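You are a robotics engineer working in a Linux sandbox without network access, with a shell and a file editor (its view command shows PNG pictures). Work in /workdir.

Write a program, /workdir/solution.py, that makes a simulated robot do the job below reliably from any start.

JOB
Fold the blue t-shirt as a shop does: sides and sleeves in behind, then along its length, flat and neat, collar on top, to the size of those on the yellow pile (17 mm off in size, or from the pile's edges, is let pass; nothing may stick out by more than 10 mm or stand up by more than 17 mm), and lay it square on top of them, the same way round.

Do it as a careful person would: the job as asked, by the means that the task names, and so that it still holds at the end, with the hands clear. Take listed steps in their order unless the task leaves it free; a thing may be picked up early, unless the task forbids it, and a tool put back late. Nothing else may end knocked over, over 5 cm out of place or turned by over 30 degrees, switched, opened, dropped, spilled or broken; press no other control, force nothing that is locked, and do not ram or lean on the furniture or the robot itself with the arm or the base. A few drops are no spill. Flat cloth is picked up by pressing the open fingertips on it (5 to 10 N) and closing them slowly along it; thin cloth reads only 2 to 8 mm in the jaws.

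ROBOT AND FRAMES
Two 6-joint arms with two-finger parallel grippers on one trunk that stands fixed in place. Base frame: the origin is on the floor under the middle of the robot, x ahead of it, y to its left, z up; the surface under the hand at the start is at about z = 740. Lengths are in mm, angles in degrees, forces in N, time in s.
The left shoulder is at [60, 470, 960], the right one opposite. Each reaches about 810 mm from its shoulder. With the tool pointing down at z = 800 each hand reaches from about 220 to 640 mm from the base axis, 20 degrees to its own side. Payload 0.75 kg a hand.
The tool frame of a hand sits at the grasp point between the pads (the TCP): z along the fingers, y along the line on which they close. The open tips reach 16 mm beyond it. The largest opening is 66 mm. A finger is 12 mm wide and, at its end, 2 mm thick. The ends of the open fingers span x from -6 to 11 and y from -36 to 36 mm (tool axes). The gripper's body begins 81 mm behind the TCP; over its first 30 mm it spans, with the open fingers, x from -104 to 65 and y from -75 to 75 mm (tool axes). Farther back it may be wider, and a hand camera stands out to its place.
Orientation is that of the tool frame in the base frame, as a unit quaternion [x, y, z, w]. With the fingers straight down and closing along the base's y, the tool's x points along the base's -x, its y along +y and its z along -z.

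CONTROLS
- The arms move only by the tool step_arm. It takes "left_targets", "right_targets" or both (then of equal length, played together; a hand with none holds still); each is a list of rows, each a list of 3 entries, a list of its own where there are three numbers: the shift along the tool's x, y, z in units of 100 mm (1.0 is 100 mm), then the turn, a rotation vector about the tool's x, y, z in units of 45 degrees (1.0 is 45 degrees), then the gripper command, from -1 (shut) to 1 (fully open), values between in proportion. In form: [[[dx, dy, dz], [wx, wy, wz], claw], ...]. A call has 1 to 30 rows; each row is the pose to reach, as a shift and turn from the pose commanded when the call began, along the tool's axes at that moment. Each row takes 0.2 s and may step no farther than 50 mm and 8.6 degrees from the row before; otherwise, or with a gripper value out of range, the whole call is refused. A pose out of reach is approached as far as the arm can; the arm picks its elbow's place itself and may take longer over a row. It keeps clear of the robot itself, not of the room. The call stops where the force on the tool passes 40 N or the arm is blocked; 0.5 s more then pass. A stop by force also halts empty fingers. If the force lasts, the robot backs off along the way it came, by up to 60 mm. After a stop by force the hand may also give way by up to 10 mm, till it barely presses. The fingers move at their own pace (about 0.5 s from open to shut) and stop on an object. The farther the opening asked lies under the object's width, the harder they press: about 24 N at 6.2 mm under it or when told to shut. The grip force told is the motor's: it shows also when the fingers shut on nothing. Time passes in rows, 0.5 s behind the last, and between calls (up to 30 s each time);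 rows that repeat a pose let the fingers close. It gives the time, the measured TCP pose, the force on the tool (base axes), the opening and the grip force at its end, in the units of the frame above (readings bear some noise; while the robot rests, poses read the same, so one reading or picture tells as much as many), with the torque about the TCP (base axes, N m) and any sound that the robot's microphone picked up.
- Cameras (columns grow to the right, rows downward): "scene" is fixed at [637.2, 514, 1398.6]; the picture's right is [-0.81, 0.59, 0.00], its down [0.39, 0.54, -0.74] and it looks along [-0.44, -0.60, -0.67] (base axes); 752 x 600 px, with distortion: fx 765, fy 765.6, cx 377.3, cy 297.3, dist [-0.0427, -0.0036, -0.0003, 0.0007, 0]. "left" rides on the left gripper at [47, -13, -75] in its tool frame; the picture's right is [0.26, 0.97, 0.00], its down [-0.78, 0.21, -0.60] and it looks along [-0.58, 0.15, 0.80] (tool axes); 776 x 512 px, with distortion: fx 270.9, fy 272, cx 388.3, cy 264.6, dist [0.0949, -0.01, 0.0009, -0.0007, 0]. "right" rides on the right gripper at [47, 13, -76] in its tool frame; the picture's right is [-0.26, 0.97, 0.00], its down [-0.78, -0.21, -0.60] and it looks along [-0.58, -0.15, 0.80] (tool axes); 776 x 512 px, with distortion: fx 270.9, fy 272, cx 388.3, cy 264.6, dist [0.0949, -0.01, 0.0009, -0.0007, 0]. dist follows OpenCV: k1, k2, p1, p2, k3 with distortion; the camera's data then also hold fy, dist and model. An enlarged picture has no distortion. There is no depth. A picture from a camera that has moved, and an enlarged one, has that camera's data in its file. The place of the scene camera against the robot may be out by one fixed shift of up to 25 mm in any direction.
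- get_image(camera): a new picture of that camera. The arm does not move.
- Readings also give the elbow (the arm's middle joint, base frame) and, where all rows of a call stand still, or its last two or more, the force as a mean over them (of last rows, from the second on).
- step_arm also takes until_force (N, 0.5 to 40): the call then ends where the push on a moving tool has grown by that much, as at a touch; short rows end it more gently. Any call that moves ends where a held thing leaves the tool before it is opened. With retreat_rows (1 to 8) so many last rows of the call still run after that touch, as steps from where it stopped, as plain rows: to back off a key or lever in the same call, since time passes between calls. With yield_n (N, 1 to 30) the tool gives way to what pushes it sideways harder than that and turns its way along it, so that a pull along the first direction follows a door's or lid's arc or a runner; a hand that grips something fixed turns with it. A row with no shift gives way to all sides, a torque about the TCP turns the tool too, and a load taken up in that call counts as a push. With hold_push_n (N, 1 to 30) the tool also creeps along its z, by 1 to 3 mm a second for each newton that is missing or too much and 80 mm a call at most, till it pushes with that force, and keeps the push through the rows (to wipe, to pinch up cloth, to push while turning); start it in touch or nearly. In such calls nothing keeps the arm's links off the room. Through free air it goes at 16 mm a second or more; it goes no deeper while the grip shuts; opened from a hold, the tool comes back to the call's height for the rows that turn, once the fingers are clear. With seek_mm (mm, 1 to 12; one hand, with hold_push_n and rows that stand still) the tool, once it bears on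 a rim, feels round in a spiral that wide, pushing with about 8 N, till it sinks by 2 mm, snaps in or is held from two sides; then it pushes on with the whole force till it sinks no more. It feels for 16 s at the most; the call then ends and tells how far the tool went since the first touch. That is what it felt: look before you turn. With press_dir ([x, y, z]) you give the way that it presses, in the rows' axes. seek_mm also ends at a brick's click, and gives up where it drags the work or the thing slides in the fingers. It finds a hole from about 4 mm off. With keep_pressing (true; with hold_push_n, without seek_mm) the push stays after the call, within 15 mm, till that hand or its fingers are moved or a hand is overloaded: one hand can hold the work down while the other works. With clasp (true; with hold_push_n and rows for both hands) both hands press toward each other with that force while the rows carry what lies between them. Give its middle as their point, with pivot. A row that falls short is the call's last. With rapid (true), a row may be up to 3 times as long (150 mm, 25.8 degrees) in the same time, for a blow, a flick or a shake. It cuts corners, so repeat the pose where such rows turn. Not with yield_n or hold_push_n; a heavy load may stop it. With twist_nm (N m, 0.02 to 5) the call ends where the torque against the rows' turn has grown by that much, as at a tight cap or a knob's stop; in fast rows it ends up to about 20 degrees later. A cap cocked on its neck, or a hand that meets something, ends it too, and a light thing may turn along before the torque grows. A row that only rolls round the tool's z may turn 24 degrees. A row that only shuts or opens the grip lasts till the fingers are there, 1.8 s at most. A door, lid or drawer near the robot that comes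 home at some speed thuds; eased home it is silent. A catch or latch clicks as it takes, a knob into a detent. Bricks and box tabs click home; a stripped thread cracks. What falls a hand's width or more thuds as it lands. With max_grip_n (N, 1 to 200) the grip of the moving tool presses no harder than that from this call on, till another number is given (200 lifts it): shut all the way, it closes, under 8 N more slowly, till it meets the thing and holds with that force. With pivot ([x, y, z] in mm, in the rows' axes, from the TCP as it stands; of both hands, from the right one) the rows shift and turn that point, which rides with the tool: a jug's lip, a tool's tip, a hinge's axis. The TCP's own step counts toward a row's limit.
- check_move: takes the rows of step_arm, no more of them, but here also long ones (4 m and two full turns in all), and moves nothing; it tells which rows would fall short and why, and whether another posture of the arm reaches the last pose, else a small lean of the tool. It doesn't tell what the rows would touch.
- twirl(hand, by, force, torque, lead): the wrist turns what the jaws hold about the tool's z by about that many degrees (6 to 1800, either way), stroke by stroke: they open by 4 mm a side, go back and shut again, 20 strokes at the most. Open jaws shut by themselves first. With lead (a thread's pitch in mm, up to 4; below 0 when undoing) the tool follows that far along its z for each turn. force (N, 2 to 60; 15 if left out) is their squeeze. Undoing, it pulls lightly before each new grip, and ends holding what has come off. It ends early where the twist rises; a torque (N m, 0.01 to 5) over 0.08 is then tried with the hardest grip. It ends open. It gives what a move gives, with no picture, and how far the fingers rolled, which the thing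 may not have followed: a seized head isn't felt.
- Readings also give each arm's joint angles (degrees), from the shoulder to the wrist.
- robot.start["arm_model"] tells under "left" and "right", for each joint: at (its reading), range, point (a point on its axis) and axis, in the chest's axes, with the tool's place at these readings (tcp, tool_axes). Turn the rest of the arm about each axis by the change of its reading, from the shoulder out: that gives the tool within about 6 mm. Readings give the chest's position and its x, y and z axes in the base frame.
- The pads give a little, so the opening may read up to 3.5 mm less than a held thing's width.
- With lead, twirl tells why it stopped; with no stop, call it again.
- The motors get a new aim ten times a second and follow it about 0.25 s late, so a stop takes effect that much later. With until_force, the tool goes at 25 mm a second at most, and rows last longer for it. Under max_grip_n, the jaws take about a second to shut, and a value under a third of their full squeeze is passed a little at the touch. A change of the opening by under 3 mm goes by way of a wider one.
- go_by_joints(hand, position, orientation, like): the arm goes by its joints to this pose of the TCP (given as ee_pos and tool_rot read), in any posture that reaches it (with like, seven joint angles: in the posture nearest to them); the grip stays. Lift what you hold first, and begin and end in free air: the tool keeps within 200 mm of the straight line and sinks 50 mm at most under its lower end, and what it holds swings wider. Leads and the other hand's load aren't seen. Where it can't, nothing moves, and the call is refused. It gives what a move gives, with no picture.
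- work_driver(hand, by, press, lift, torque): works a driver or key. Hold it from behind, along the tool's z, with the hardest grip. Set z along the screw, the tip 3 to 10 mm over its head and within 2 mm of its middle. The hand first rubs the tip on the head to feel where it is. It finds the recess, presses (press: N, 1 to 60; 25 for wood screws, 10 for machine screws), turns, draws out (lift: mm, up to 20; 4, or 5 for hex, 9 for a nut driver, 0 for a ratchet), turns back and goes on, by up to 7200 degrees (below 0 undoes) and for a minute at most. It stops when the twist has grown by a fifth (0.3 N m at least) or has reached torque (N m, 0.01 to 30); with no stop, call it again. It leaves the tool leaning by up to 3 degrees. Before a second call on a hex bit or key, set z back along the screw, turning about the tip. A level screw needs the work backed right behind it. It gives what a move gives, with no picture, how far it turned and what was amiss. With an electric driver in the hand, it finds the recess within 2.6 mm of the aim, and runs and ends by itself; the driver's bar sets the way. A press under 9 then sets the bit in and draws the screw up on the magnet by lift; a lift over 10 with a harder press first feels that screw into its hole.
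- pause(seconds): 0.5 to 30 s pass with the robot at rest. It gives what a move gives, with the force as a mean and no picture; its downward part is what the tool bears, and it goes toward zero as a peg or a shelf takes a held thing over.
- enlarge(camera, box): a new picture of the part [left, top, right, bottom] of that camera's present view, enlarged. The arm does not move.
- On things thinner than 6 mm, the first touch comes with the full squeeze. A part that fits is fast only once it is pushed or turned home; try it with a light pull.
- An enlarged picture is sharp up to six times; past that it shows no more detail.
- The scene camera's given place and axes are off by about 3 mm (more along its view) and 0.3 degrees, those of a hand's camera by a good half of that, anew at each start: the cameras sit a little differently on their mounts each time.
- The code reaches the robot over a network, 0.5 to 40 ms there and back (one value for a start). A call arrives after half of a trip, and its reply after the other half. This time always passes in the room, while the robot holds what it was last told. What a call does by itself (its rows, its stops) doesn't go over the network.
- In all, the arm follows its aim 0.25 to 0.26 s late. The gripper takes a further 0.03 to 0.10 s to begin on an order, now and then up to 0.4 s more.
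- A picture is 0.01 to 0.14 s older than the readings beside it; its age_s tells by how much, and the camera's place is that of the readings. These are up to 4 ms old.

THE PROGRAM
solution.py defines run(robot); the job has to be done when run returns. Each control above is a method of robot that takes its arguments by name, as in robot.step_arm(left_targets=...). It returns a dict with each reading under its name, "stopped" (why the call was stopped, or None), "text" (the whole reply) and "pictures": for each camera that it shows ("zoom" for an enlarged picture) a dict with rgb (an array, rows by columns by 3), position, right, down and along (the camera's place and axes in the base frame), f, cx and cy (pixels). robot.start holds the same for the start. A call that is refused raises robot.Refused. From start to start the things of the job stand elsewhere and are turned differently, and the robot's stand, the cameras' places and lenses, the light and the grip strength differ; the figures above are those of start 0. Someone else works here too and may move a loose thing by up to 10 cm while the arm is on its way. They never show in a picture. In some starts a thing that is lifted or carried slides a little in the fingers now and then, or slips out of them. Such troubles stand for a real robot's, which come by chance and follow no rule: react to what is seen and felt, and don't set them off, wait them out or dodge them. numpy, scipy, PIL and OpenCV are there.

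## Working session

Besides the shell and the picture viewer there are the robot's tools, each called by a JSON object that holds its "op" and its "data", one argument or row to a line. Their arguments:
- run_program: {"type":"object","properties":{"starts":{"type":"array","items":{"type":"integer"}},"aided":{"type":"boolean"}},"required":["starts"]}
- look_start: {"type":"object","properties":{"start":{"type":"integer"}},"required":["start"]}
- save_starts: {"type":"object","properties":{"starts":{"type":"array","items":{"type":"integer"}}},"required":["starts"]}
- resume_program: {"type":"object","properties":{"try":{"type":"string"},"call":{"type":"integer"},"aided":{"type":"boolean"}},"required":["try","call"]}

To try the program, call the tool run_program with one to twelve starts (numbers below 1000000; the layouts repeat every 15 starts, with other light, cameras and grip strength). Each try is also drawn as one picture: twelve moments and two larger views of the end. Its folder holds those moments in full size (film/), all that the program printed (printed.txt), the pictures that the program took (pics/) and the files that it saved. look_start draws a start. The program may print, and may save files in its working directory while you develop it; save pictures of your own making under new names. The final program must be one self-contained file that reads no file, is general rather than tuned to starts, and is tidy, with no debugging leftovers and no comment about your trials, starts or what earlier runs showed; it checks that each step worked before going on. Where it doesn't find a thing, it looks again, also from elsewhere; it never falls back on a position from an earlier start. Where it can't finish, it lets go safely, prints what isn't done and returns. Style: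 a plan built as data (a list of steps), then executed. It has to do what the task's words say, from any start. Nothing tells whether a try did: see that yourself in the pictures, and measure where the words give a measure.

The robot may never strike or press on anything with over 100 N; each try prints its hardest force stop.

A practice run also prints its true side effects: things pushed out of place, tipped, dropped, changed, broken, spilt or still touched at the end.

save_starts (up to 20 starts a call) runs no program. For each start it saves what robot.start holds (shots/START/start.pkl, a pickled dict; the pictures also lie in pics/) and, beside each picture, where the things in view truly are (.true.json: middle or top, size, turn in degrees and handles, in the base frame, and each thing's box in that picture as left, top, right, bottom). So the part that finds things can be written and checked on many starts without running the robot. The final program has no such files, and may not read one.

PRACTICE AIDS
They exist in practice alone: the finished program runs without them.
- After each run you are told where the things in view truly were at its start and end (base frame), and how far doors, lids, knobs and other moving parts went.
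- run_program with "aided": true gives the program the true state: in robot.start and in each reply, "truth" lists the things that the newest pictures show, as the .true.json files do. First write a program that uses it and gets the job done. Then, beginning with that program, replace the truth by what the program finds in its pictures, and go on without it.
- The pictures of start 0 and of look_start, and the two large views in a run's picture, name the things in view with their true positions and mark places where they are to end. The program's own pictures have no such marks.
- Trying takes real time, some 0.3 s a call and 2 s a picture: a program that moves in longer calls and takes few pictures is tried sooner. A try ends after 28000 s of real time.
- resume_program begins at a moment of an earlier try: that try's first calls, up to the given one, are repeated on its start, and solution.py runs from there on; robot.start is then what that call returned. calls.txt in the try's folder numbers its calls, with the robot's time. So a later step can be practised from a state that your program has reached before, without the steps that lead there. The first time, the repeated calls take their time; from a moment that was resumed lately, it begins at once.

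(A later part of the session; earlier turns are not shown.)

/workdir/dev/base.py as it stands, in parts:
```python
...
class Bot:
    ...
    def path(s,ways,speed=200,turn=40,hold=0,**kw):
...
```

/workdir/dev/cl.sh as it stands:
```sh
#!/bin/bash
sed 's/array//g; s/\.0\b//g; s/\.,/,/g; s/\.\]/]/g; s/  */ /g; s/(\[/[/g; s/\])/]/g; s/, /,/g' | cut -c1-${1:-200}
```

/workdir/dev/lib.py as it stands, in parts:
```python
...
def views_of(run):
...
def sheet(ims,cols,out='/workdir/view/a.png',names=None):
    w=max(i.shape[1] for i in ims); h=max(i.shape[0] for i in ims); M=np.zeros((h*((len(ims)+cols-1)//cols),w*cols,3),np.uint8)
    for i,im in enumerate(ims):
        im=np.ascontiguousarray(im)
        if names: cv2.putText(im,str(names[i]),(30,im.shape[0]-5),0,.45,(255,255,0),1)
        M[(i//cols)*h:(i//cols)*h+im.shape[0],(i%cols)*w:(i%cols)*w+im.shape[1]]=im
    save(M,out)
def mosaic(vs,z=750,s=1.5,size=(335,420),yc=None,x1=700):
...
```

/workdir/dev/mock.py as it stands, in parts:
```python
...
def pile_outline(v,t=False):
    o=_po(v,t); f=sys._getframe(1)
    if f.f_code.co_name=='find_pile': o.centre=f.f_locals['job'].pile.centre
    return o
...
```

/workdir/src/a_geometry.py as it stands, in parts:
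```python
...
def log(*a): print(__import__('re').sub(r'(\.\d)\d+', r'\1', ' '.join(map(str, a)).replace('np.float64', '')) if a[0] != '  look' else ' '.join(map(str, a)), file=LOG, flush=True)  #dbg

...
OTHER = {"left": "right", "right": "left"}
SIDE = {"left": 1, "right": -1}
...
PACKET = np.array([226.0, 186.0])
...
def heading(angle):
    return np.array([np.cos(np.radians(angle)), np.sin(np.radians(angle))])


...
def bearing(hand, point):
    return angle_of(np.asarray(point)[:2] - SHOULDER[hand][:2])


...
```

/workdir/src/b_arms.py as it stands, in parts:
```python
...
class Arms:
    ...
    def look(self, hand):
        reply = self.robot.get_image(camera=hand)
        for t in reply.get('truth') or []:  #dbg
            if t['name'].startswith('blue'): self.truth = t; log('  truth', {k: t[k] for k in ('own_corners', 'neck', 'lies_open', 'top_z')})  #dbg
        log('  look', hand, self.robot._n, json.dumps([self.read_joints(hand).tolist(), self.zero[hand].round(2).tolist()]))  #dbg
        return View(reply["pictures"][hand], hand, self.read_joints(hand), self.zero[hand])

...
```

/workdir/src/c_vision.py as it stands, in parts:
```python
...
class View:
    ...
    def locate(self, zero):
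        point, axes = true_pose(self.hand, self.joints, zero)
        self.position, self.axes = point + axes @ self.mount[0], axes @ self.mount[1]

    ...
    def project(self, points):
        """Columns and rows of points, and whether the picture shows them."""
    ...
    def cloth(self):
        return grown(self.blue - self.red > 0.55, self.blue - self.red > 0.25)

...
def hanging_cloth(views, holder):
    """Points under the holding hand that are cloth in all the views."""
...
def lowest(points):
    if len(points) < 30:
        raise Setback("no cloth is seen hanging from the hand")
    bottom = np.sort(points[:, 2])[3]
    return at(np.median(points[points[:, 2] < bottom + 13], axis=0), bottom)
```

View /workdir/view/a.png

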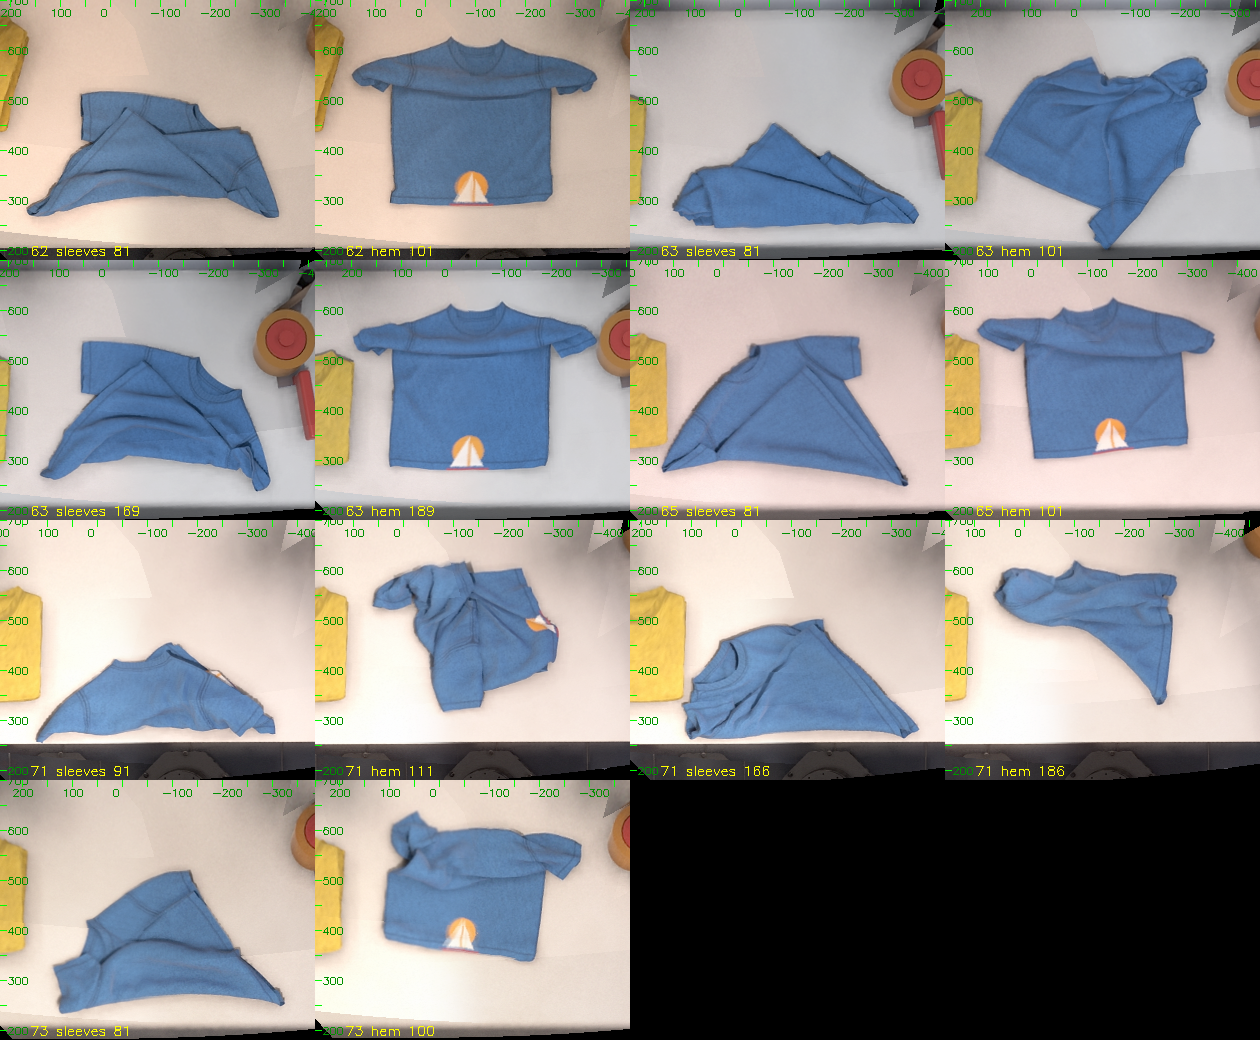

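```bash
cd /workdir; python3 - <<'EOF'
import re,glob,collections
for r in sorted(glob.glob('runs/106_*')):
    L=open(r+'/log.txt').read().splitlines(); o=[]; last=0; slow=[]; step=''
    for i,l in enumerate(L):
        if l.startswith('====='): step=l.split()[1]
        if l.startswith('span'): o.append((l.split()[1][:4],re.search(r' w ([\d.]+)',L[i-1]).group(1) if ' w ' in L[i-1] else '?'))
        m=re.match(r'  t=([\d.]+)',l)
        if m:
            t=float(m.group(1))
            if t-last>3.9: slow.append('%s:%.0f:w%s'%(step,t-last,re.search(r' w ([\d.]+)',l).group(1)))
            last=t
    print(r[-2:],o); print('   ',*slow)
EOF
sed -n '/===== draw_pile_near/,$p' runs/106_start73/log.txt | grep "^pile\|^peek p\|^pushed\|=====\|^peek [hbl]" | sed 's/\[\[\[.*\]\], *\[[^]]*\], [0-9.]*\]//' | dev/cl.sh 200;  sed -n '/===== make_room/,/===== pick/p' runs/106_start62/log.txt | grep "^pile\|^peek p\|^pushed\|=====" | sed 's/\[\[\[.*\]\], *\[[^]]*\], [0-9.]*\]//' | dev/cl.sh 200 | head; grep -h "^peek hung\|^peek behind\|^peek laid" runs/106_start{63,65,73}/log.txt | dev/cl.sh 220
```

```text
60 [('342.', '3.2'), ('457.', '3.2'), ('223.', '1.6'), ('None', '66.0'), ('243.', '0.8'), ('None', '65.6'), ('463.', '2.8')]
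    make_room:5:w66.0 pick_up:7:w3.6 take_diagonal:4:w3.6 take_diagonal:7:w3.2 take_diagonal:7:w3.2 pick_up:7:w6.4 take_diagonal:4:w5.2 take_diagonal:7:w1.6 take_diagonal:4:w5.2 take_diagonal:7:w0.4 take_diagonal:7:w0.8 take_diagonal:7:w2.8
62 [('344.', '2.3'), ('468.', '3.1')]
    make_room:4:w65.9 make_room:4:w12.1 take_diagonal:4:w7.0 take_diagonal:7:w2.3 take_sleeves:7:w2.7 lay_by_sleeves:6:w2.7 lay_flat:5:w2.3 lay_flat:6:w2.3 tuck_right:7:w3.1 tuck_left:4:w28.5
63 [('380.', '2.5'), ('421.', '3.4'), ('294.', '2.2'), ('423.', '2.8')]
    make_room:5:w66.1 make_room:4:w66.1 pick_up:7:w2.5 take_diagonal:4:w2.5 take_diagonal:7:w2.5 take_diagonal:7:w3.4 lay_by_diagonal:4:w3.4 take_sleeves:7:w3.1 lay_by_sleeves:5:w2.8 pick_up:7:w3.9 take_diagonal:4:w3.9 take_diagonal:5:w2.2 take_diagonal:7:w2.8 lay_by_diagonal:6:w27.7 take_sleeves:7:w3.1 lay_by_sleeves:6:w2.8 take_hem:7:w5.9 lay_flat:5:w2.8 lay_flat:6:w2.5 tuck_right:7:w5.9 tuck_right:11:w28.3 tuck_left:6:w28.6 draw_pile_near:4:w66.1 lay_on_pile:8:w6.4 lay_on_pile:6:w50.4 lay_on_pile:4:w49.8 lay_on_pile:4:w49.8
65 [('328.', '1.0'), ('448.', '1.9')]
    calibrate:4:w65.9 make_room:5:w65.9 make_room:4:w65.9 take_diagonal:4:w3.5 take_diagonal:8:w1.9 lay_by_diagonal:6:w28.2 take_sleeves:5:w64.0 take_sleeves:8:w7.7 lay_by_sleeves:5:w3.8 lay_flat:5:w1.9 lay_flat:6:w1.9 tuck_left:7:w3.2 tuck_left:4:w28.2 lay_on_pile:8:w7.0 lay_on_pile:6:w49.9 lay_on_pile:4:w50.2 lay_on_pile:4:w50.2 put_pile_back:4:w65.3
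71 [('341.', '2.2'), ('None', '65.5'), ('455.', '2.5'), ('475.', '1.9'), ('425.', '3.1')]
    make_room:5:w66.0 make_room:4:w66.0 pick_up:17:w4.3 take_diagonal:4:w4.0 take_diagonal:7:w0.1 take_diagonal:6:w2.5 take_diagonal:4:w2.4 lay_by_diagonal:4:w2.4 take_sleeves:5:w64.8 take_sleeves:8:w3.1 lay_by_sleeves:4:w2.5 pick_up:8:w1.9 take_diagonal:4:w1.9 take_sleeves:4:w64.6 take_sleeves:8:w7.0 lay_by_sleeves:5:w3.6
73 [('306.', '2.4'), ('426.', '4.0')]
    make_room:5:w66.0 make_room:4:w66.0 take_diagonal:4:w9.6 take_diagonal:7:w2.4 take_diagonal:11:w4.0 take_sleeves:4:w64.4 take_sleeves:7:w4.8 lay_by_sleeves:5:w4.4 lay_flat:5:w3.2 lay_flat:6:w3.2 lay_flat:6:w28.0 draw_pile_near:4:w66.0 lay_on_pile:8:w6.8 lay_on_pile:4:w49.6 lay_on_pile:4:w49.6 put_pile_back:4:w66.0
===== draw_pile_near call 166 t 256.9
pile ([462.3,283.4],2.5,[225.6,192.2])
peek pile [[ 394,325,1114],[ 331,-298,1075]] [[462,290],-87)]
peek push [[602,285,747],[ 331,-298,1075]] [[462,290],-87)]
pushed left [ 0.2 0. -1. ] 66 [513.5 287.6 744.9] [513.6 283.4]
pile ([375,285],0,[224,192])
peek pile [[ 318,325,1119],[ 330,-298,1075]] [[376,290],-87)]
peek push [[230,285,760],[ 330,-299,1076]] [[376,290],-87)]
pushed left [ 0.2 0. -1. ] 66 [263.9 288.7 757. ] [271.6 285. ]
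pile ([385,282],0,[224,186])
peek pile [[ 319,328,1118],[ 330,-299,1076]] [[386,287],-89)]
peek push [[380,406,752],[ 330,-300,1076]] [[386,287],-89)]
pushed left [ 0. -0.5 -0.9] 66 [381.2 302.1 751.3] [385. 299]
pile ([382.7,192.2],-2.3,[224.6,185.1])
peek pile [[ 316,245,1117],[ 330,-300,1076]] [[385,201],-93)]
===== lay_on_pile call 209 t 312.9
peek hung [[551,67,903],[552,-39,901]] [[385,201],-93)]
peek behind [[528,236,911],[529,131,913]] [[385,201],-93)]
peek laid [[305,247,806],[305,141,804]] [[385,201],-93)]
===== check_packet call 227 t 353.8
===== put_pile_back call 232 t 357.4
peek push [[ 331,299,1077],[383,64,755]] [[385,201],-93)]
pushed right [ 0. 0.6 -0.8] 66 [385.9 123.1 755.5] [382.7 123.7]
pile ([388.7,194.9],4.3,[229.6,182.2])
peek pile [[ 314,262,1118],[ 330,-298,1077]] [[384,219],-87)]
peek push [[ 331,298,1077],[390,66,755]] [[384,219],-87)]
pushed right [ 0. 0.6 -0.8] 66 [407. 113.8 756.2] [388.7 123.7]
pile ([388.7,194.9],4.3,[229.9,182.2])
peek pile [[ 321,263,1116],[ 330,-299,1076]] [[384,219],-87)]
peek push [[ 331,299,1078],[389,66,755]] [[384,219],-87)]
pushed right [ 0. 0.6 -0.8] 66 [409. 110.1 756.2] [388.7 123.7]
pile ([390.1,193.8],5.7,[229.5,182.7])
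peek pile [[ 321,263,1117],[ 331,-297,1078]] [[384,219],-87)]
peek push [[246,194,757],[ 330,-298,1078]] [[384,219],-87)]
pushed left [ 0.2 0. -1. ] 66 [353.6 195.7 751.6] [361.1 193.8]
pile ([483,192],0,[228,182])
peek pile [[ 412,237,1114],[ 330,-299,1077]] [[475,215],-92)]
===== end call 280 t 428.6
===== make_room call 18 t 14.8
pile ([524.5,155.7],11.3,[226.4,187.9])
peek pile [[ 444,190,1109],[ 329,-271,1077]] [[524,155],-79)]
peek push [[525,30,753],[ 330,-303,1079]] [[524,155],-79)]
pushed left [ 0.5 0. -0.9] 12 [518.5 166.6 746.3] [524.5 176. ]
pile ([560,279],-13.3,[233.6,193.8])
peek pile [[ 443,313,1113],[ 330,-302,1079]] [[561,279],-105)]
===== pick_up call 35 t 39.9
===== make_room call 219 t 283.8
pile ([560.4,279. ],-13.2,[232.2,192.7])
peek hung [[567,54,901],[570,-67,902]] [[[479,40,742],[510,-69,742],[541,-32,753],[558,14,756]],[625,-11,742],921] [[404,190],-91)]
peek behind [[543,250,913],[548,124,913]] [[[531,192,742],[561,129,742],[548,165,766],[557,211,768]],[623,184,742],937] [[404,190],-91)]
peek laid [[321,250,807],[319,127,800]] [[[483,218,785],[475,117,790],[459,168,790],[451,216,805]],[503,189,783],835] [[403,190],-91)]
peek hung [[558,30,925],[562,-78,902]] [[[563,55,744],[492,-78,742],[541,-39,772],[551,-17,793]],[602,-10,742],951] [[393,180],-91)]
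peek behind [[536,231,909],[539,116,912]] [[[561,215,742],[524,73,742],[534,148,783],[529,166,782]],[603,177,742],937] [[393,180],-91)]
peek laid [[315,231,805],[315,118,801]] [[[490,229,793],[467,58,770],[442,141,790],[439,162,787]],[506,179,793],835] [[393,180],-91)]
peek hung [[551,67,903],[552,-39,901]] [[[461,49,741],[503,-79,742],[530,-12,786],[544,42,747]],[622,17,742],917] [[385,201],-93)]
peek behind [[528,236,911],[529,131,913]] [[[525,188,742],[542,108,742],[541,163,802],[544,209,754]],[607,163,742],932] [[385,201],-93)]
peek laid [[305,247,806],[305,141,804]] [[[467,220,791],[456,116,797],[404,167,798],[441,224,802]],[490,183,783],831] [[385,201],-93)]
```

```bash
cd /workdir; python3 - <<'EOF'
import sys; sys.path.insert(0,'dev')
from lib import *
ims=[];N=[]
for s in (63,65,73):
    run='/workdir/runs/106_start%d'%s; V=views_of(run); k=0
    for l in open(run+'/log.txt'):
        if l.startswith('  look'): k+=1
        if l.startswith('done'): break
    ims.append(np.ascontiguousarray(V[k-3].rgb[::-1,::-1][120:420,150:630])); N.append(s)
    ims.append(cv2.resize(mosaic(V[k-2:k],800,s=.9,size=(300,330),x1=535),None,fx=1,fy=1)); N.append(s)
sheet([np.uint8(255*(i/255.)**.75) for i in ims],2,names=N)
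EOF
```

```text
(no output)
```

View /workdir/view/a.png

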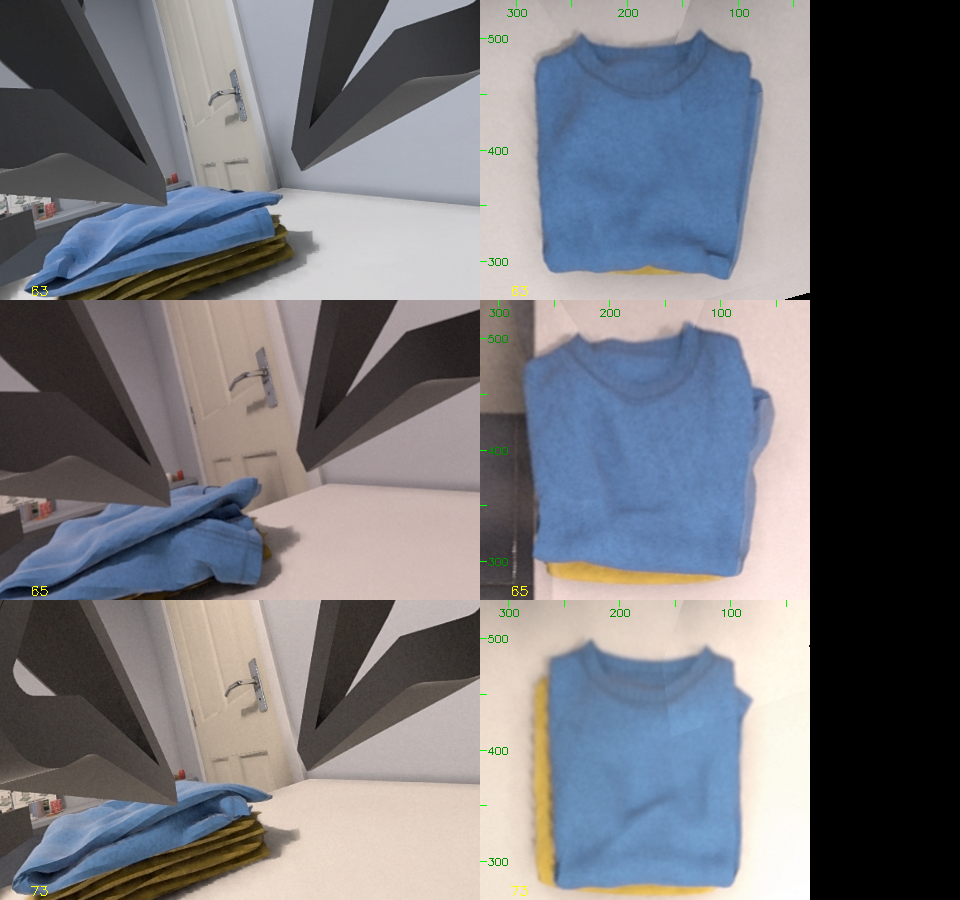

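```bash
cd /workdir; python3 - <<'EOF'
import sys; sys.path.insert(0,'dev')
from lib import *
for run in sorted(glob.glob('/workdir/runs/10[56]_*')):
    V=views_of(run); k=0; L=open(run+'/log.txt').read().splitlines(); o=[]; topped=False; pushed=None
    for i,l in enumerate(L):
        if l.startswith('  look'): k+=1
        if l.startswith('done'): break
        if l.startswith('pushed'): pushed=l
        if l.startswith('peek pile'):
            m=re.search(r'\[\(\[([\d.-]+), ([\d.-]+)\], ([\d.-]+)\)\]$',l)
            if not m: continue
            t=np.array([float(m.group(1)),float(m.group(2))]); p=pile_outline(V[k-2:k]); last=(t,k)
            o.append('%s e%s a%.0f s%s'%(t,(p.centre-t).round(),p.ahead-float(m.group(3))-90,p.size.round()))
    print(run[-2:],*o[-3:],sep=' | ')
    t,k=last
    print('    single views',[(v.hand[0],(p.centre-t).round().tolist(),p.size.round().tolist()) for v in V[k-2:k] for p in [pile_outline([v])] if p], pushed)
    t0=np.array([float(x) for x in re.search(r'\[\(\[([\d.-]+), ([\d.-]+)\]',[l for l in L if l.startswith('peek pile')][0]).groups()])
    print('    calib views',[(v.hand[0],int(v.position[2]),(p.centre-t0).round().tolist()) for v in V[:10] for vv in [v.locate(np.array(json.loads(re.findall(r'look '+v.hand+r' \d+ (.*)',open(run+'/log.txt').read())[-1])[1]))] for p in [pile_outline([v])] if p and abs(p.size-PACKET).max()<14])
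EOF
```

```text
45 | [415. 335.] e[-2.  0.] a0 s[222. 183.] | [415. 335.] e[-2.  1.] a-1 s[224. 183.]
    single views [('l', [-1.0, 1.0], [224.0, 184.0]), ('l', [-2.0, -1.0], [222.0, 185.0])] None
    calib views [('l', 1168, [-1.0, 0.0]), ('l', 1052, [6.0, 2.0])]
47 | [524. 155.] e[ 3. -1.] a0 s[225. 187.] | [552. 268.] e[ 3. -2.] a1 s[227. 190.] | [552. 268.] e[ 3. -2.] a2 s[228. 190.]
    single views [('l', [3.0, -1.0], [228.0, 193.0]), ('l', [3.0, -1.0], [228.0, 187.0])] pushed left [ 0.5  0.  -0.9] 12 [522.2 153.  747.4] [526.7 164. ]
    calib views [('l', 1170, [4.0, -0.0]), ('l', 1130, [3.0, -8.0])]
48 | [402. 285.] e[0. 2.] a-0 s[223. 184.] | [402. 285.] e[1. 2.] a-0 s[223. 184.] | [402. 285.] e[1. 2.] a-0 s[223. 184.]
    single views [('l', [1.0, 2.0], [223.0, 186.0]), ('l', [0.0, 1.0], [223.0, 186.0])] pushed left [ 0.   0.5 -0.9] 66.0 [389.9 187.3 741.4] [398.  190.8]
    calib views [('l', 1168, [-1.0, 1.0]), ('l', 1026, [2.0, -2.0])]
50 | [433. 138.] e[-3. -1.] a-0 s[224. 185.] | [433. 203.] e[-1.  0.] a-1 s[223. 188.] | [433. 203.] e[-1.  0.] a-1 s[223. 188.]
    single views [('l', [-1.0, 1.0], [224.0, 187.0]), ('l', [-1.0, -1.0], [223.0, 190.0])] pushed right [ 0.   0.7 -0.7] 66.0 [439.  111.4 753.1] [429.7 118. ]
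    calib views [('l', 1172, [-2.0, -1.0]), ('l', 1126, [-1.0, -4.0])]
56 | [426. 100.] e[2. 1.] a-1 s[223. 186.] | [437. 196.] e[1. 2.] a2 s[222. 187.] | [437. 196.] e[1. 1.] a2 s[222. 189.]
    single views [('l', [1.0, 0.0], [222.0, 189.0]), ('l', [1.0, -1.0], [223.0, 190.0])] pushed right [ 0.   0.7 -0.7] 66.0 [434.7 107.  745.3] [428.2 116. ]
    calib views []
58 | [388. 288.] e[-2. -4.] a-2 s[223. 190.] | [398. 285.] e[-2. -2.] a-1 s[222. 184.] | [397. 160.] e[-3. -6.] a1 s[223. 184.]
    single views [('l', [-3.0, -5.0], [222.0, 188.0]), ('l', [-2.0, -8.0], [224.0, 182.0])] pushed left [ 0.  -0.5 -0.9] 66.0 [395.7 261.1 750.9] [396. 257.]
    calib views [('l', 1166, [-2.0, -5.0]), ('l', 1029, [-2.0, -9.0]), ('l', 1137, [4.0, -16.0])]
60 | [415. 335.] e[0. 3.] a-0 s[222. 180.] | [415. 335.] e[1. 2.] a0 s[224. 182.]
    single views [('l', [1.0, 2.0], [223.0, 183.0]), ('l', [-1.0, 1.0], [221.0, 184.0])] None
    calib views [('l', 1164, [-1.0, 3.0])]
62 | [561. 279.] e[-0.  0.] a2 s[232. 193.] | [561. 279.] e[-1.  0.] a2 s[231. 193.] | [561. 279.] e[-1.  0.] a2 s[232. 193.]
    single views [('l', [0.0, 1.0], [232.0, 195.0]), ('l', [-1.0, 1.0], [232.0, 190.0])] pushed left [ 0.5  0.  -0.9] 12 [518.5 166.6 746.3] [524.5 176. ]
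    calib views [('l', 1170, [2.0, 4.0]), ('l', 1129, [1.0, -9.0])]
63 | [403. 287.] e[-4.  1.] a1 s[220. 182.] | [403. 287.] e[-4.  2.] a-0 s[221. 182.] | [404. 190.] e[-5.  0.] a1 s[220. 182.]
    single views [('l', [-5.0, 1.0], [220.0, 184.0]), ('l', [-4.0, 0.0], [222.0, 182.0])] pushed left [ 0.  -0.5 -0.9] 66.0 [395.8 290.8 749.2] [399.4 285. ]
    calib views [('l', 1164, [-5.0, 3.0]), ('l', 1026, [-0.0, 2.0])]
65 | [433. 207.] e[-2. -0.] a1 s[220. 186.] | [392. 214.] e[-1.  2.] a-1 s[220. 186.] | [393. 180.] e[-1. -3.] a1 s[218. 184.]
    single views [('l', [-1.0, -3.0], [218.0, 184.0]), ('l', [-1.0, -1.0], [218.0, 180.0])] pushed left [ 0.  -0.5 -0.9] 66.0 [391.1 274.3 752.4] [391. 267.]
    calib views [('l', 1171, [-2.0, 0.0]), ('l', 1025, [-4.0, -1.0]), ('l', 1127, [-3.0, -6.0])]
71 | [447. 206.] e[1. 0.] a0 s[224. 188.] | [447. 206.] e[-0.  0.] a1 s[225. 192.] | [447. 206.] e[-0. -1.] a1 s[225. 191.]
    single views [('l', [-0.0, -1.0], [224.0, 193.0]), ('l', [-1.0, 2.0], [222.0, 190.0])] pushed right [ 0.   0.7 -0.7] 66.0 [438.7 113.7 752.2] [426.4 124. ]
    calib views []
73 | [376. 290.] e[-1. -5.] a-3 s[224. 192.] | [386. 287.] e[-1. -5.] a-1 s[224. 186.] | [385. 201.] e[-2. -9.] a1 s[225. 185.]
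    single views [('l', [-2.0, -6.0], [225.0, 190.0]), ('l', [-2.0, -11.0], [225.0, 187.0])] pushed left [ 0.  -0.5 -0.9] 66.0 [381.2 302.1 751.3] [385. 299.]
    calib views [('l', 1167, [-0.0, -9.0]), ('l', 1029, [2.0, -9.0]), ('l', 1138, [9.0, -18.0])]
```

```bash
cd /workdir; grep -v "look\|^peek" runs/106_start60/log.txt | sed -n '/take_diagonal/,$p' | grep -v "^  t=" | sed 's/lies_open.*//; s/own_corners//' | dev/cl.sh 150 | uniq | head -90; grep -c "left the tool" runs/106_*/log.txt
```

```text
===== take_diagonal call 36 t 45
 truth {'': [[416,-64,1283],[390,1,1157],[445,-55,1013],[488,-18,1122]],'neck': [442,9,1077],'
 truth {'': [[423,-69,1146],[393,-3,1022],[449,-56,877],[491,-21,987]],'neck': [445,5,942],'
 truth {'': [[422,-69,1146],[391,-1,1022],[445,-53,876],[489,-19,986]],'neck': [443,8,942],'
tip [459.8 -34. 871.4]
 truth {'': [[422,-69,1146],[391,-1,1022],[445,-53,876],[489,-20,986]],'neck': [443,8,942],'
tip [455.8 -46. 871.4]
span 342.2
STOP None ["left hand out of reach,approached as far as the arm can: row 8 (row 8: the arm can't take that pose from this posture; short by 19 mm and 
 truth {'': [[479,40,876],[406,66,1045],[440,-10,1334],[450,24,901]],'neck': [459,-60,1142],'
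 truth {'': [[479,41,877],[406,67,1046],[440,-10,1334],[450,25,901]],'neck': [458,-59,1142],'
tip [471.1 46.5 880.3]
 truth {'': [[479,40,877],[406,67,1047],[440,-9,1335],[450,25,902]],'neck': [458,-60,1143],'
tip [467.1 54.5 880.3]
span 457.5
===== lay_by_diagonal call 61 t 93.8
===== take_sleeves call 65 t 103
 truth {'': [[274,199,742],[300,47,775],[308,-277,745],[288,176,769]],'neck': [360,-51,742],'
SETBACK the loose sleeve is not drawn out
===== make_room call 76 t 113.2
 truth {'': [[274,199,742],[300,47,775],[308,-277,745],[288,176,769]],'neck': [360,-51,742],'
pile ([416. ,336.9],4,[223.6,182.3])
lane 25 10
===== pick_up call 81 t 115.8
 truth {'': [[274,199,742],[300,47,775],[308,-277,745],[288,176,769]],'neck': [360,-51,742],'
pinch miss {'left': [-0.4,1.7,4. ]}
===== take_diagonal call 94 t 138.4
 truth {'': [[458,20,1132],[404,-20,1296],[432,-122,1140],[431,19,1177]],'neck': [487,-62,1317],'
 truth {'': [[452,28,926],[404,-21,1090],[430,-121,928],[427,24,972]],'neck': [488,-63,1105],'
 truth {'': [[452,25,926],[403,-21,1090],[428,-121,928],[427,23,972]],'neck': [487,-64,1105],'
tip [468.9 36.6 927.8]
 truth {'': [[453,25,926],[401,-19,1089],[413,-77,923],[427,23,972]],'neck': [485,-64,1104],'
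tip [468.9 28.6 923.8]
span 223.5
SETBACK the cloth slipped out of the fingers
===== take_diagonal call 110 t 171.2
 truth {'': [[455,17,1132],[413,-13,1289],[475,-74,1132],[423,9,1179]],'neck': [491,-35,1301],'
 truth {'': [[450,22,915],[411,-13,1072],[473,-75,909],[419,14,962]],'neck': [491,-37,1079],'
 truth {'': [[449,22,914],[410,-13,1072],[469,-74,909],[418,13,962]],'neck': [490,-37,1079],'
tip [480.7 21.2 908.9]
 truth {'': [[448,21,914],[410,-13,1072],[468,-74,909],[418,13,962]],'neck': [490,-37,1079],'
tip [480.7 25.2 908.9]
span None
 truth {'': [[452,13,1143],[409,-12,1299],[471,-68,1141],[421,17,1189]],'neck': [486,-30,1310],'
 truth {'': [[445,20,914],[407,-11,1071],[465,-69,907],[417,23,961]],'neck': [486,-32,1076],'
 truth {'': [[445,20,914],[407,-11,1071],[463,-68,907],[417,23,961]],'neck': [485,-32,1076],'
tip [476.2 -63.2 907.4]
 truth {'': [[445,20,914],[407,-10,1071],[463,-68,907],[417,23,961]],'neck': [485,-32,1076],'
tip [480.2 -71.2 907.4]
span 243.3
 truth {'': [[370,-11,888],[369,-30,1054],[410,-30,1365],[460,47,932]],'neck': [496,-32,1171],'
 truth {'': [[369,-4,889],[367,-25,1055],[410,-30,1365],[461,50,933]],'neck': [494,-32,1172],'
tip [380.5 3.7 893.4]
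 truth {'': [[369,-5,890],[366,-26,1055],[410,-30,1366],[461,49,934]],'neck': [494,-32,1172],'
tip [ 372.5 -124.3 881.4]
span None
 truth {'': [[367,-4,891],[362,-22,1058],[408,-30,1369],[460,48,937]],'neck': [491,-35,1175],'
 truth {'': [[368,-9,891],[365,-27,1058],[408,-30,1370],[459,48,937]],'neck': [490,-35,1176],'
tip [374.5 14.9 898.7]
 truth {'': [[368,-8,892],[364,-26,1058],[407,-30,1370],[459,48,938]],'neck': [490,-35,1176],'
tip [374.5 6.9 894.7]
span 463.5
===== lay_by_diagonal call 155 t 261
SETBACK the cloth slipped out of the fingers
===== take_diagonal call 162 t 276.1
runs/106_start60/log.txt:0
runs/106_start62/log.txt:0
runs/106_start63/log.txt:1
runs/106_start65/log.txt:0
runs/106_start71/log.txt:0
runs/106_start73/log.txt:0
```

```bash
cd /workdir; python3 - <<'EOF'
import sys; sys.path.insert(0,'dev')
from lib import *
for run in sorted(glob.glob('/workdir/runs/10[56]_*')):
    V=views_of(run); k=0; L=open(run+'/log.txt').read().splitlines(); n=0
    for i,l in enumerate(L):
        if l.startswith('  look'): k+=1
        if l.startswith('  truth'): T=np.array(eval(l[8:])['own_corners'])
        if l.startswith('span'):
            f,s,b=V[k-3:k]; top=np.array([420,20*-SIDE[f.hand],1300.]); 
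            m=[x for x in L[:i] if re.match(r'  t=\S+ r=\d+ #\d+ '+OTHER[f.hand][0],x)][-1]; top=np.array([float(x) for x in re.search(r'\[([^]]*)\]',m).group(1).split()])-(0,0,20)
            j=T[:,2].argmin(); d=heading(bearing(f.hand,T[j])); o=[]
            for vs in ([f,s],[s,b],[f,s,b]):
                try: e=lowest(hanging_cloth(vs,top))-T[j]; o.append(np.array([e[:2]@d,np.cross(d,e[:2]),e[2]]).round())
                except Setback: o.append('--')
            print(run[-2:],l[5:9],'HHSS'[j],*o)
EOF
```

```text
45 None S [13.  0.  4.] [8. 1. 4.] [8. 1. 4.]
45 None S [12. -3.  3.] [ 3. -5.  3.] [ 6. -2.  3.]
45 339. S [12. -1.  3.] [ 3. -4.  3.] [ 6. -7.  3.]
45 485. H [ 8. -5.  4.] [ 2. -5.  4.] [ 2. -5.  4.]
45 222. H [ 28. -44.   2.] [ 48. -44.   2.] [ 39. -45.   2.]
45 196. H [-6. -4.  5.] [-3. -7.  5.] [-6. -4.  5.]
45 425. S [  0. -32.   4.] [ 45. -20.   0.] [  4. -24.   4.]
47 295. H [119. -43.  -4.] [31. -6. -4.] [ 13. -10.  -4.]
47 None S [-37. -34.  16.] [  2. -28.  12.] [-37. -34.  16.]
47 None S [-35. -38.  11.] [-10. -30.  11.] [-35. -38.  11.]
47 None S [-35. -40.  11.] [-10. -31.  11.] [-35. -40.  11.]
47 None S [-33. -38.  12.] [-11. -32.  12.] [-33. -38.  12.]
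47 None S [-33. -42.  12.] [-11. -30.  12.] [-33. -42.  12.]
47 None S [-32. -42.  12.] [ -6. -28.   8.] [-32. -42.  12.]
47 271. S [-7.  9.  0.] [ 7. 11.  0.] [-7.  9.  0.]
47 480. H [  1. -18.  10.] [-17.  -8.  10.] [ -9. -10.  14.]
48 375. S [  2. -22.  -2.] [ -1. -25.  -2.] [ -1. -25.  -2.]
48 438. H [-10.   2.   7.] [-13.   5.   7.] [-10.   2.   7.]
48 331. S [-13. -26.   5.] [-10. -23.   5.] [-13. -26.   5.]
48 450. H [-3.  6.  5.] [3. 1. 5.] [-3.  6.  5.]
50 323. H [ -8. -18.  11.] [ -7. -12.  11.] [ -8. -18.  11.]
50 450. S [  2. -31.   2.] [  9. -36.   6.] [  9. -36.   6.]
56 339. S [  7. -15.   0.] [  7. -15.   0.] [ 13. -14.   4.]
56 442. H [13.  2. -4.] [16. -1. -4.] [16. -1. -4.]
56 399. S [-16.  46.   3.] [39. 21.  3.] [ 1. 35.  3.]
56 444. H [24.  3. -5.] [20.  2. -5.] [21.  0. -5.]
58 311. H [ 84. -88.  11.] [  7. -16.  11.] [ -2. -18.  11.]
58 427. S [ 46. -49.  37.] [ 97. -66.  29.] [ 46. -49.  37.]
58 426. S [ 50. -37.  32.] [ 79. -60.  28.] [ 50. -37.  32.]
58 431. S [100.   5.   8.] [100.  -1.  12.] [108.   2.  12.]
58 424. H [-1.  8. 20.] [-5. 10. 20.] [-1.  8. 20.]
60 342. S [22.  3. -5.] [11. -3. -5.] [13.  0. -1.]
60 457. H [-5. -2.  1.] [-8.  1.  1.] [-2.  1.  1.]
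60 223. S [122.  35.   4.] [116.  30.   0.] [124.  32.   4.]
60 None S [71. 60. -2.] [79. 63. -2.] [71. 60. -2.]
60 243. S [10. -8. -1.] [86. 45. -1.] [ 10. -14.  -1.]
60 None H [ 1. 15.  4.] [108. -64.  -8.] [-11.  18.   4.]
60 463. H [-15.  17.   6.] [ 41. -81.  -6.] [-15.  17.   6.]
62 344. S [ 2.  4. -8.] [10.  6. -8.] [ 2.  4. -8.]
62 468. H [-4. -8. 11.] [-10.  -9.  11.] [-7. -6. 11.]
63 380. S [ 20. -21.   2.] [ 17. -24.   2.] [ 20. -21.   2.]
63 421. H [0. 0. 8.] [18. -4.  8.] [0. 0. 8.]
63 294. S [ 17. -25.   0.] [ 23. -14.   0.] [ 16. -18.   0.]
63 423. H [-15.   7.   7.] [-9.  8.  7.] [-9.  8.  7.]
65 328. H [100. -51.   8.] [ 20. -19.   8.] [ 42. -72.   8.]
65 448. S [ -3. -31.   6.] [ -0. -33.   6.] [ -3. -31.   6.]
71 341. S [ -3. -11.  -3.] [ -3. -11.  -3.] [ -3. -11.  -3.]
71 None H [24.  7. -4.] [17.  3. -4.] [17.  3. -4.]
71 455. H [31. 11. -1.] [35. 19. -5.] [22. 10. -1.]
71 475. H [ 16.  -0. -15.] [ -7.  -3. -11.] [ -1.  -3. -11.]
71 425. S [ -9. -29. -14.] [ 32. -41. -14.] [ -6. -31. -14.]
73 306. H [  4. -19.  14.] [ -5. -21.  14.] [ -6. -19.  14.]
73 426. S [ 52. -49.  39.] [ 64. -66.  31.] [ 52. -49.  39.]<stdin>:13: DeprecationWarning: Arrays of 2-dimensional vectors are deprecated. Use arrays of 3-dimensional vectors instead. (deprecated in NumPy 2.0)
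```

```bash
cd /workdir; python3 - <<'EOF'
import sys; sys.path.insert(0,'dev')
from lib import *
ims=[]
for run,idx in (('106_start73',1),('105_start58',1),('106_start71',4)):
    run='/workdir/runs/'+run
    V=views_of(run); k=0; L=open(run+'/log.txt').read().splitlines(); n=0
    for i,l in enumerate(L):
        if l.startswith('  look'): k+=1
        if l.startswith('  truth'): T=np.array(eval(l[8:])['own_corners'])
        if l.startswith('span'):
            if n==idx:
                print(T[T[:,2].argmin()],L[i-3][:150],[x for x in L[i-12:i] if x.startswith('tip')])
                for v in V[k-3:k]:
                    im=v.rgb.copy(); m=v.cloth(); im[m^ndimage.binary_erosion(m)]=(255,255,0)
                    c,r,ok=v.project(T)
                    for a,b in zip(c,r): cv2.circle(im,(int(a),int(b)),4,(255,0,0),1)
                    ims.append(np.ascontiguousarray(im[::-1,::-1][100:460,180:600]))
            n+=1
sheet(ims,3)
EOF
```

```text
[437.  82. 899.] tip [437.6 -10.5 932.5] ['tip [437.6   9.5 936.5]', 'tip [437.6 -10.5 932.5]']
[449.  77. 909.] tip [472.3 -43.4 935.2] ['tip [448.3  12.6 943.2]', 'tip [472.3 -43.4 935.2]']
[438.   5. 948.] tip [427.2 -42.2 935.1] ['tip [411.2  -6.2 935.1]', 'tip [427.2 -42.2 935.1]']
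```

View /workdir/view/a.png

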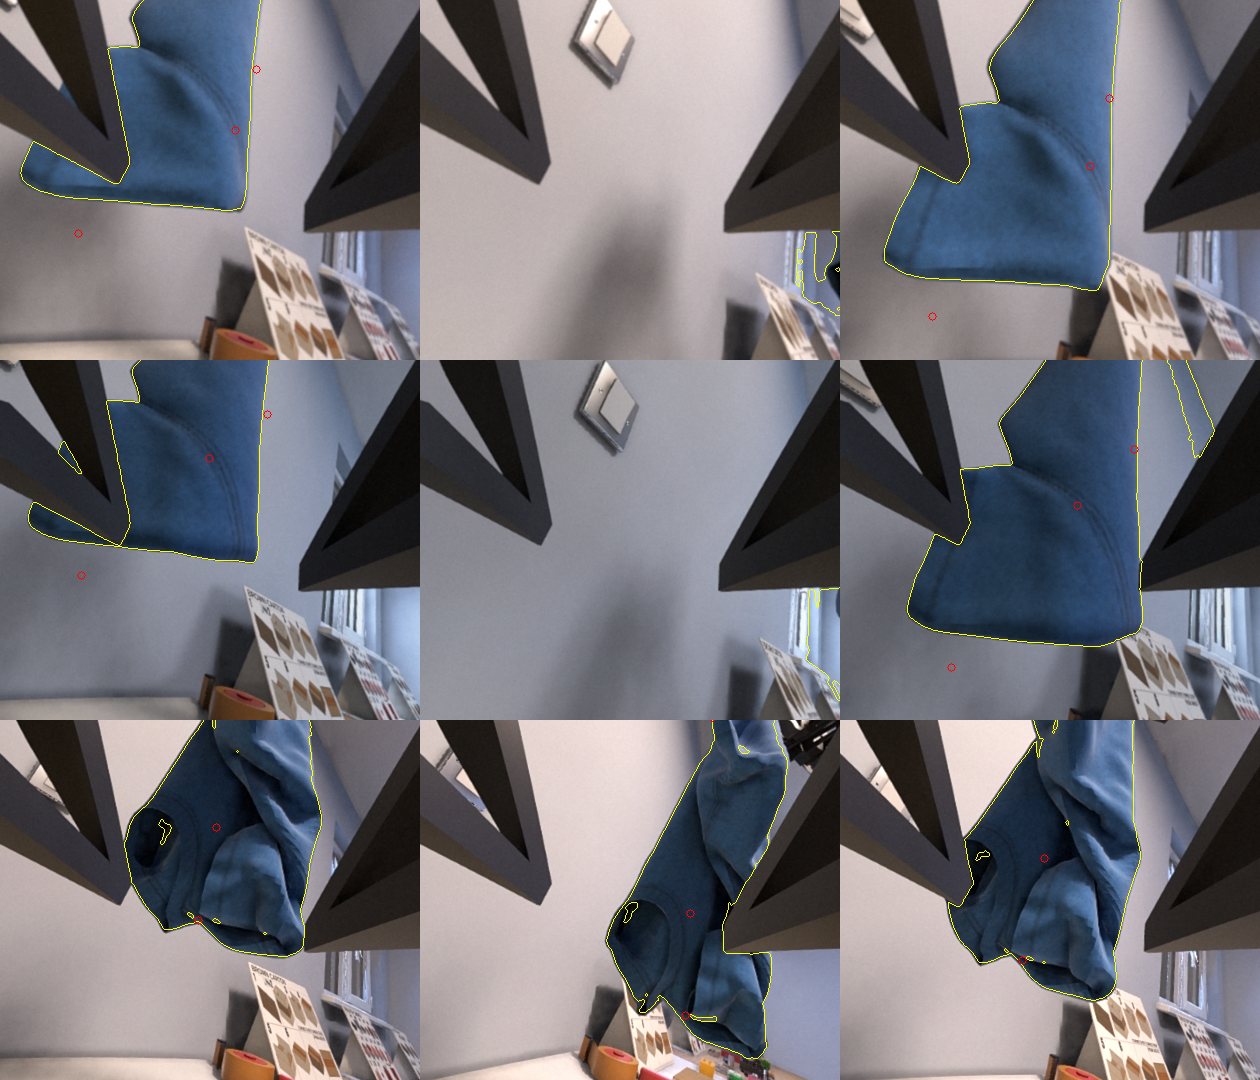

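```bash
cd /workdir; grep -n "^span" runs/106_start73/log.txt; awk '/^span 306/{f=1} /^span 426/{f=0} f' runs/106_start73/log.txt | grep -v truth | dev/cl.sh 170; grep -h STOP runs/106_*/log.txt | cut -c1-230
```

```text
100:span 306.8
119:span 426.6
span 306.8
 t=81.7 r=232 #60 l [ 470. 94. 1230] err [ -0.4 -3.2 -13.2] rot 3 w 9.6 F [-5.5,4.4,-6.4] q [-42. 15. 49. 0. 68. -0]
 t=81.7 r=232 #60 r [ 470. -162. 1230] err [ 4.4 6.3 -21.9] rot 4 w 2.4 F [0,-0.6,-3.3] q [37. 10. 54. -0. 74. 0]
 t=83.2 r=244 #61 l [ 470. 94. 1250] err [ 1.4 -3. -12.4] rot 3 w 66 F [-6.1,5.5,-6.1] q [-42. 19. 39. 0. 74. -0]
 t=86.6 r=261 #62 r [ 420. -20. 1390] err [ 7.6 3.5 -13.5] rot 3 w 2.4 F [-2.8,-4.2,-4.2] q [51. 13. 43. 0. 38. 0]
 t=86.6 r=261 #62 l [ 400. 290. 1020] err [-0.7 -1.8 -8.2] rot 3 w 66 F [3.3,-1.3,0] q [-28. -20. 146. 0. -15. 0]
 t=88.5 r=273 #63 l [344. 93. 939] err [ -1.3 4.4 -10.2] rot 3 w 66 F [-2.7,3.9,2.1] q [-53. 14. 137. 0. -51. 0]
 look left 64 [[-54.3,15.5,138.1,-4.6,-53.5,3.7],[-0.75,-0.11,-0.11,4.37,2.48,-3.66]]
 t=91.1 r=287 #65 l [540. 301. 990] err [-3. -2.5 -9.2] rot 3 w 66 F [-4.4,0.2,0.4] q [ -1. 18. 113. 77. -57. -49]
 look left 66 [[-0.9,19.2,115.2,72.1,-59.4,-44.6],[-0.75,-0.11,-0.11,4.37,2.48,-3.66]]
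tip [437.6 9.5 936.5]
 t=93.6 r=300 #67 l [350. 116. 973] err [ 1.5 0.2 -10.8] rot 3 w 66 F [3,-3.4,-3.2] q [-51. 5. 139. 0. -45. 0]
 look left 68 [[-51.6,7.6,139.5,-3.5,-46.9,3.2],[-0.75,-0.11,-0.11,4.37,2.48,-3.66]]
tip [437.6 -10.5 932.5]
 t=96 r=314 #69 l [440. -15. 964] err [ -3.2 2.9 -13.8] rot 3 w 66 F [-2.8,3.8,2.7] q [-53. 28. 103. -4. -31. 3]
 t=107.4 r=364 #70 l [440. -15. 964] err [ -2.4 1.4 -14.3] rot 3 w 4 F [-1.6,1.7,0] q [-53. 28. 103. -4. -31. 3]
STOP None ["left hand out of reach, approached as far as the arm can: row 8 (row 8: the arm can't take that pose from this posture; short by 19.0 mm and 2.0 degrees)"]
STOP None ['right hand out of reach, approached as far as the arm can: row 5 (row 5: the arm would meet the other arm; short by 15.0 mm and 0.0 degrees)']
STOP None ["left hand out of reach, approached as far as the arm can: row 8 (row 8: the arm can't take that pose from this posture; short by 40.0 mm and 2.0 degrees)"]
STOP stopped in row 4 (right hand): the held thing left the tool; the commanded pose is now the measured one ['stopped in row 4 (right hand): the held thing left the tool; the commanded pose is now the measured one']
STOP None ['right hand out of reach, approached as far as the arm can: row 6 (row 6: the arm would meet the other arm; short by 6.0 mm and 0.0 degrees)']
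STOP None ["left hand out of reach, approached as far as the arm can: row 2 (row 2: the arm would meet the robot's body; short by 6.0 mm and 0.0 degrees)"]
```

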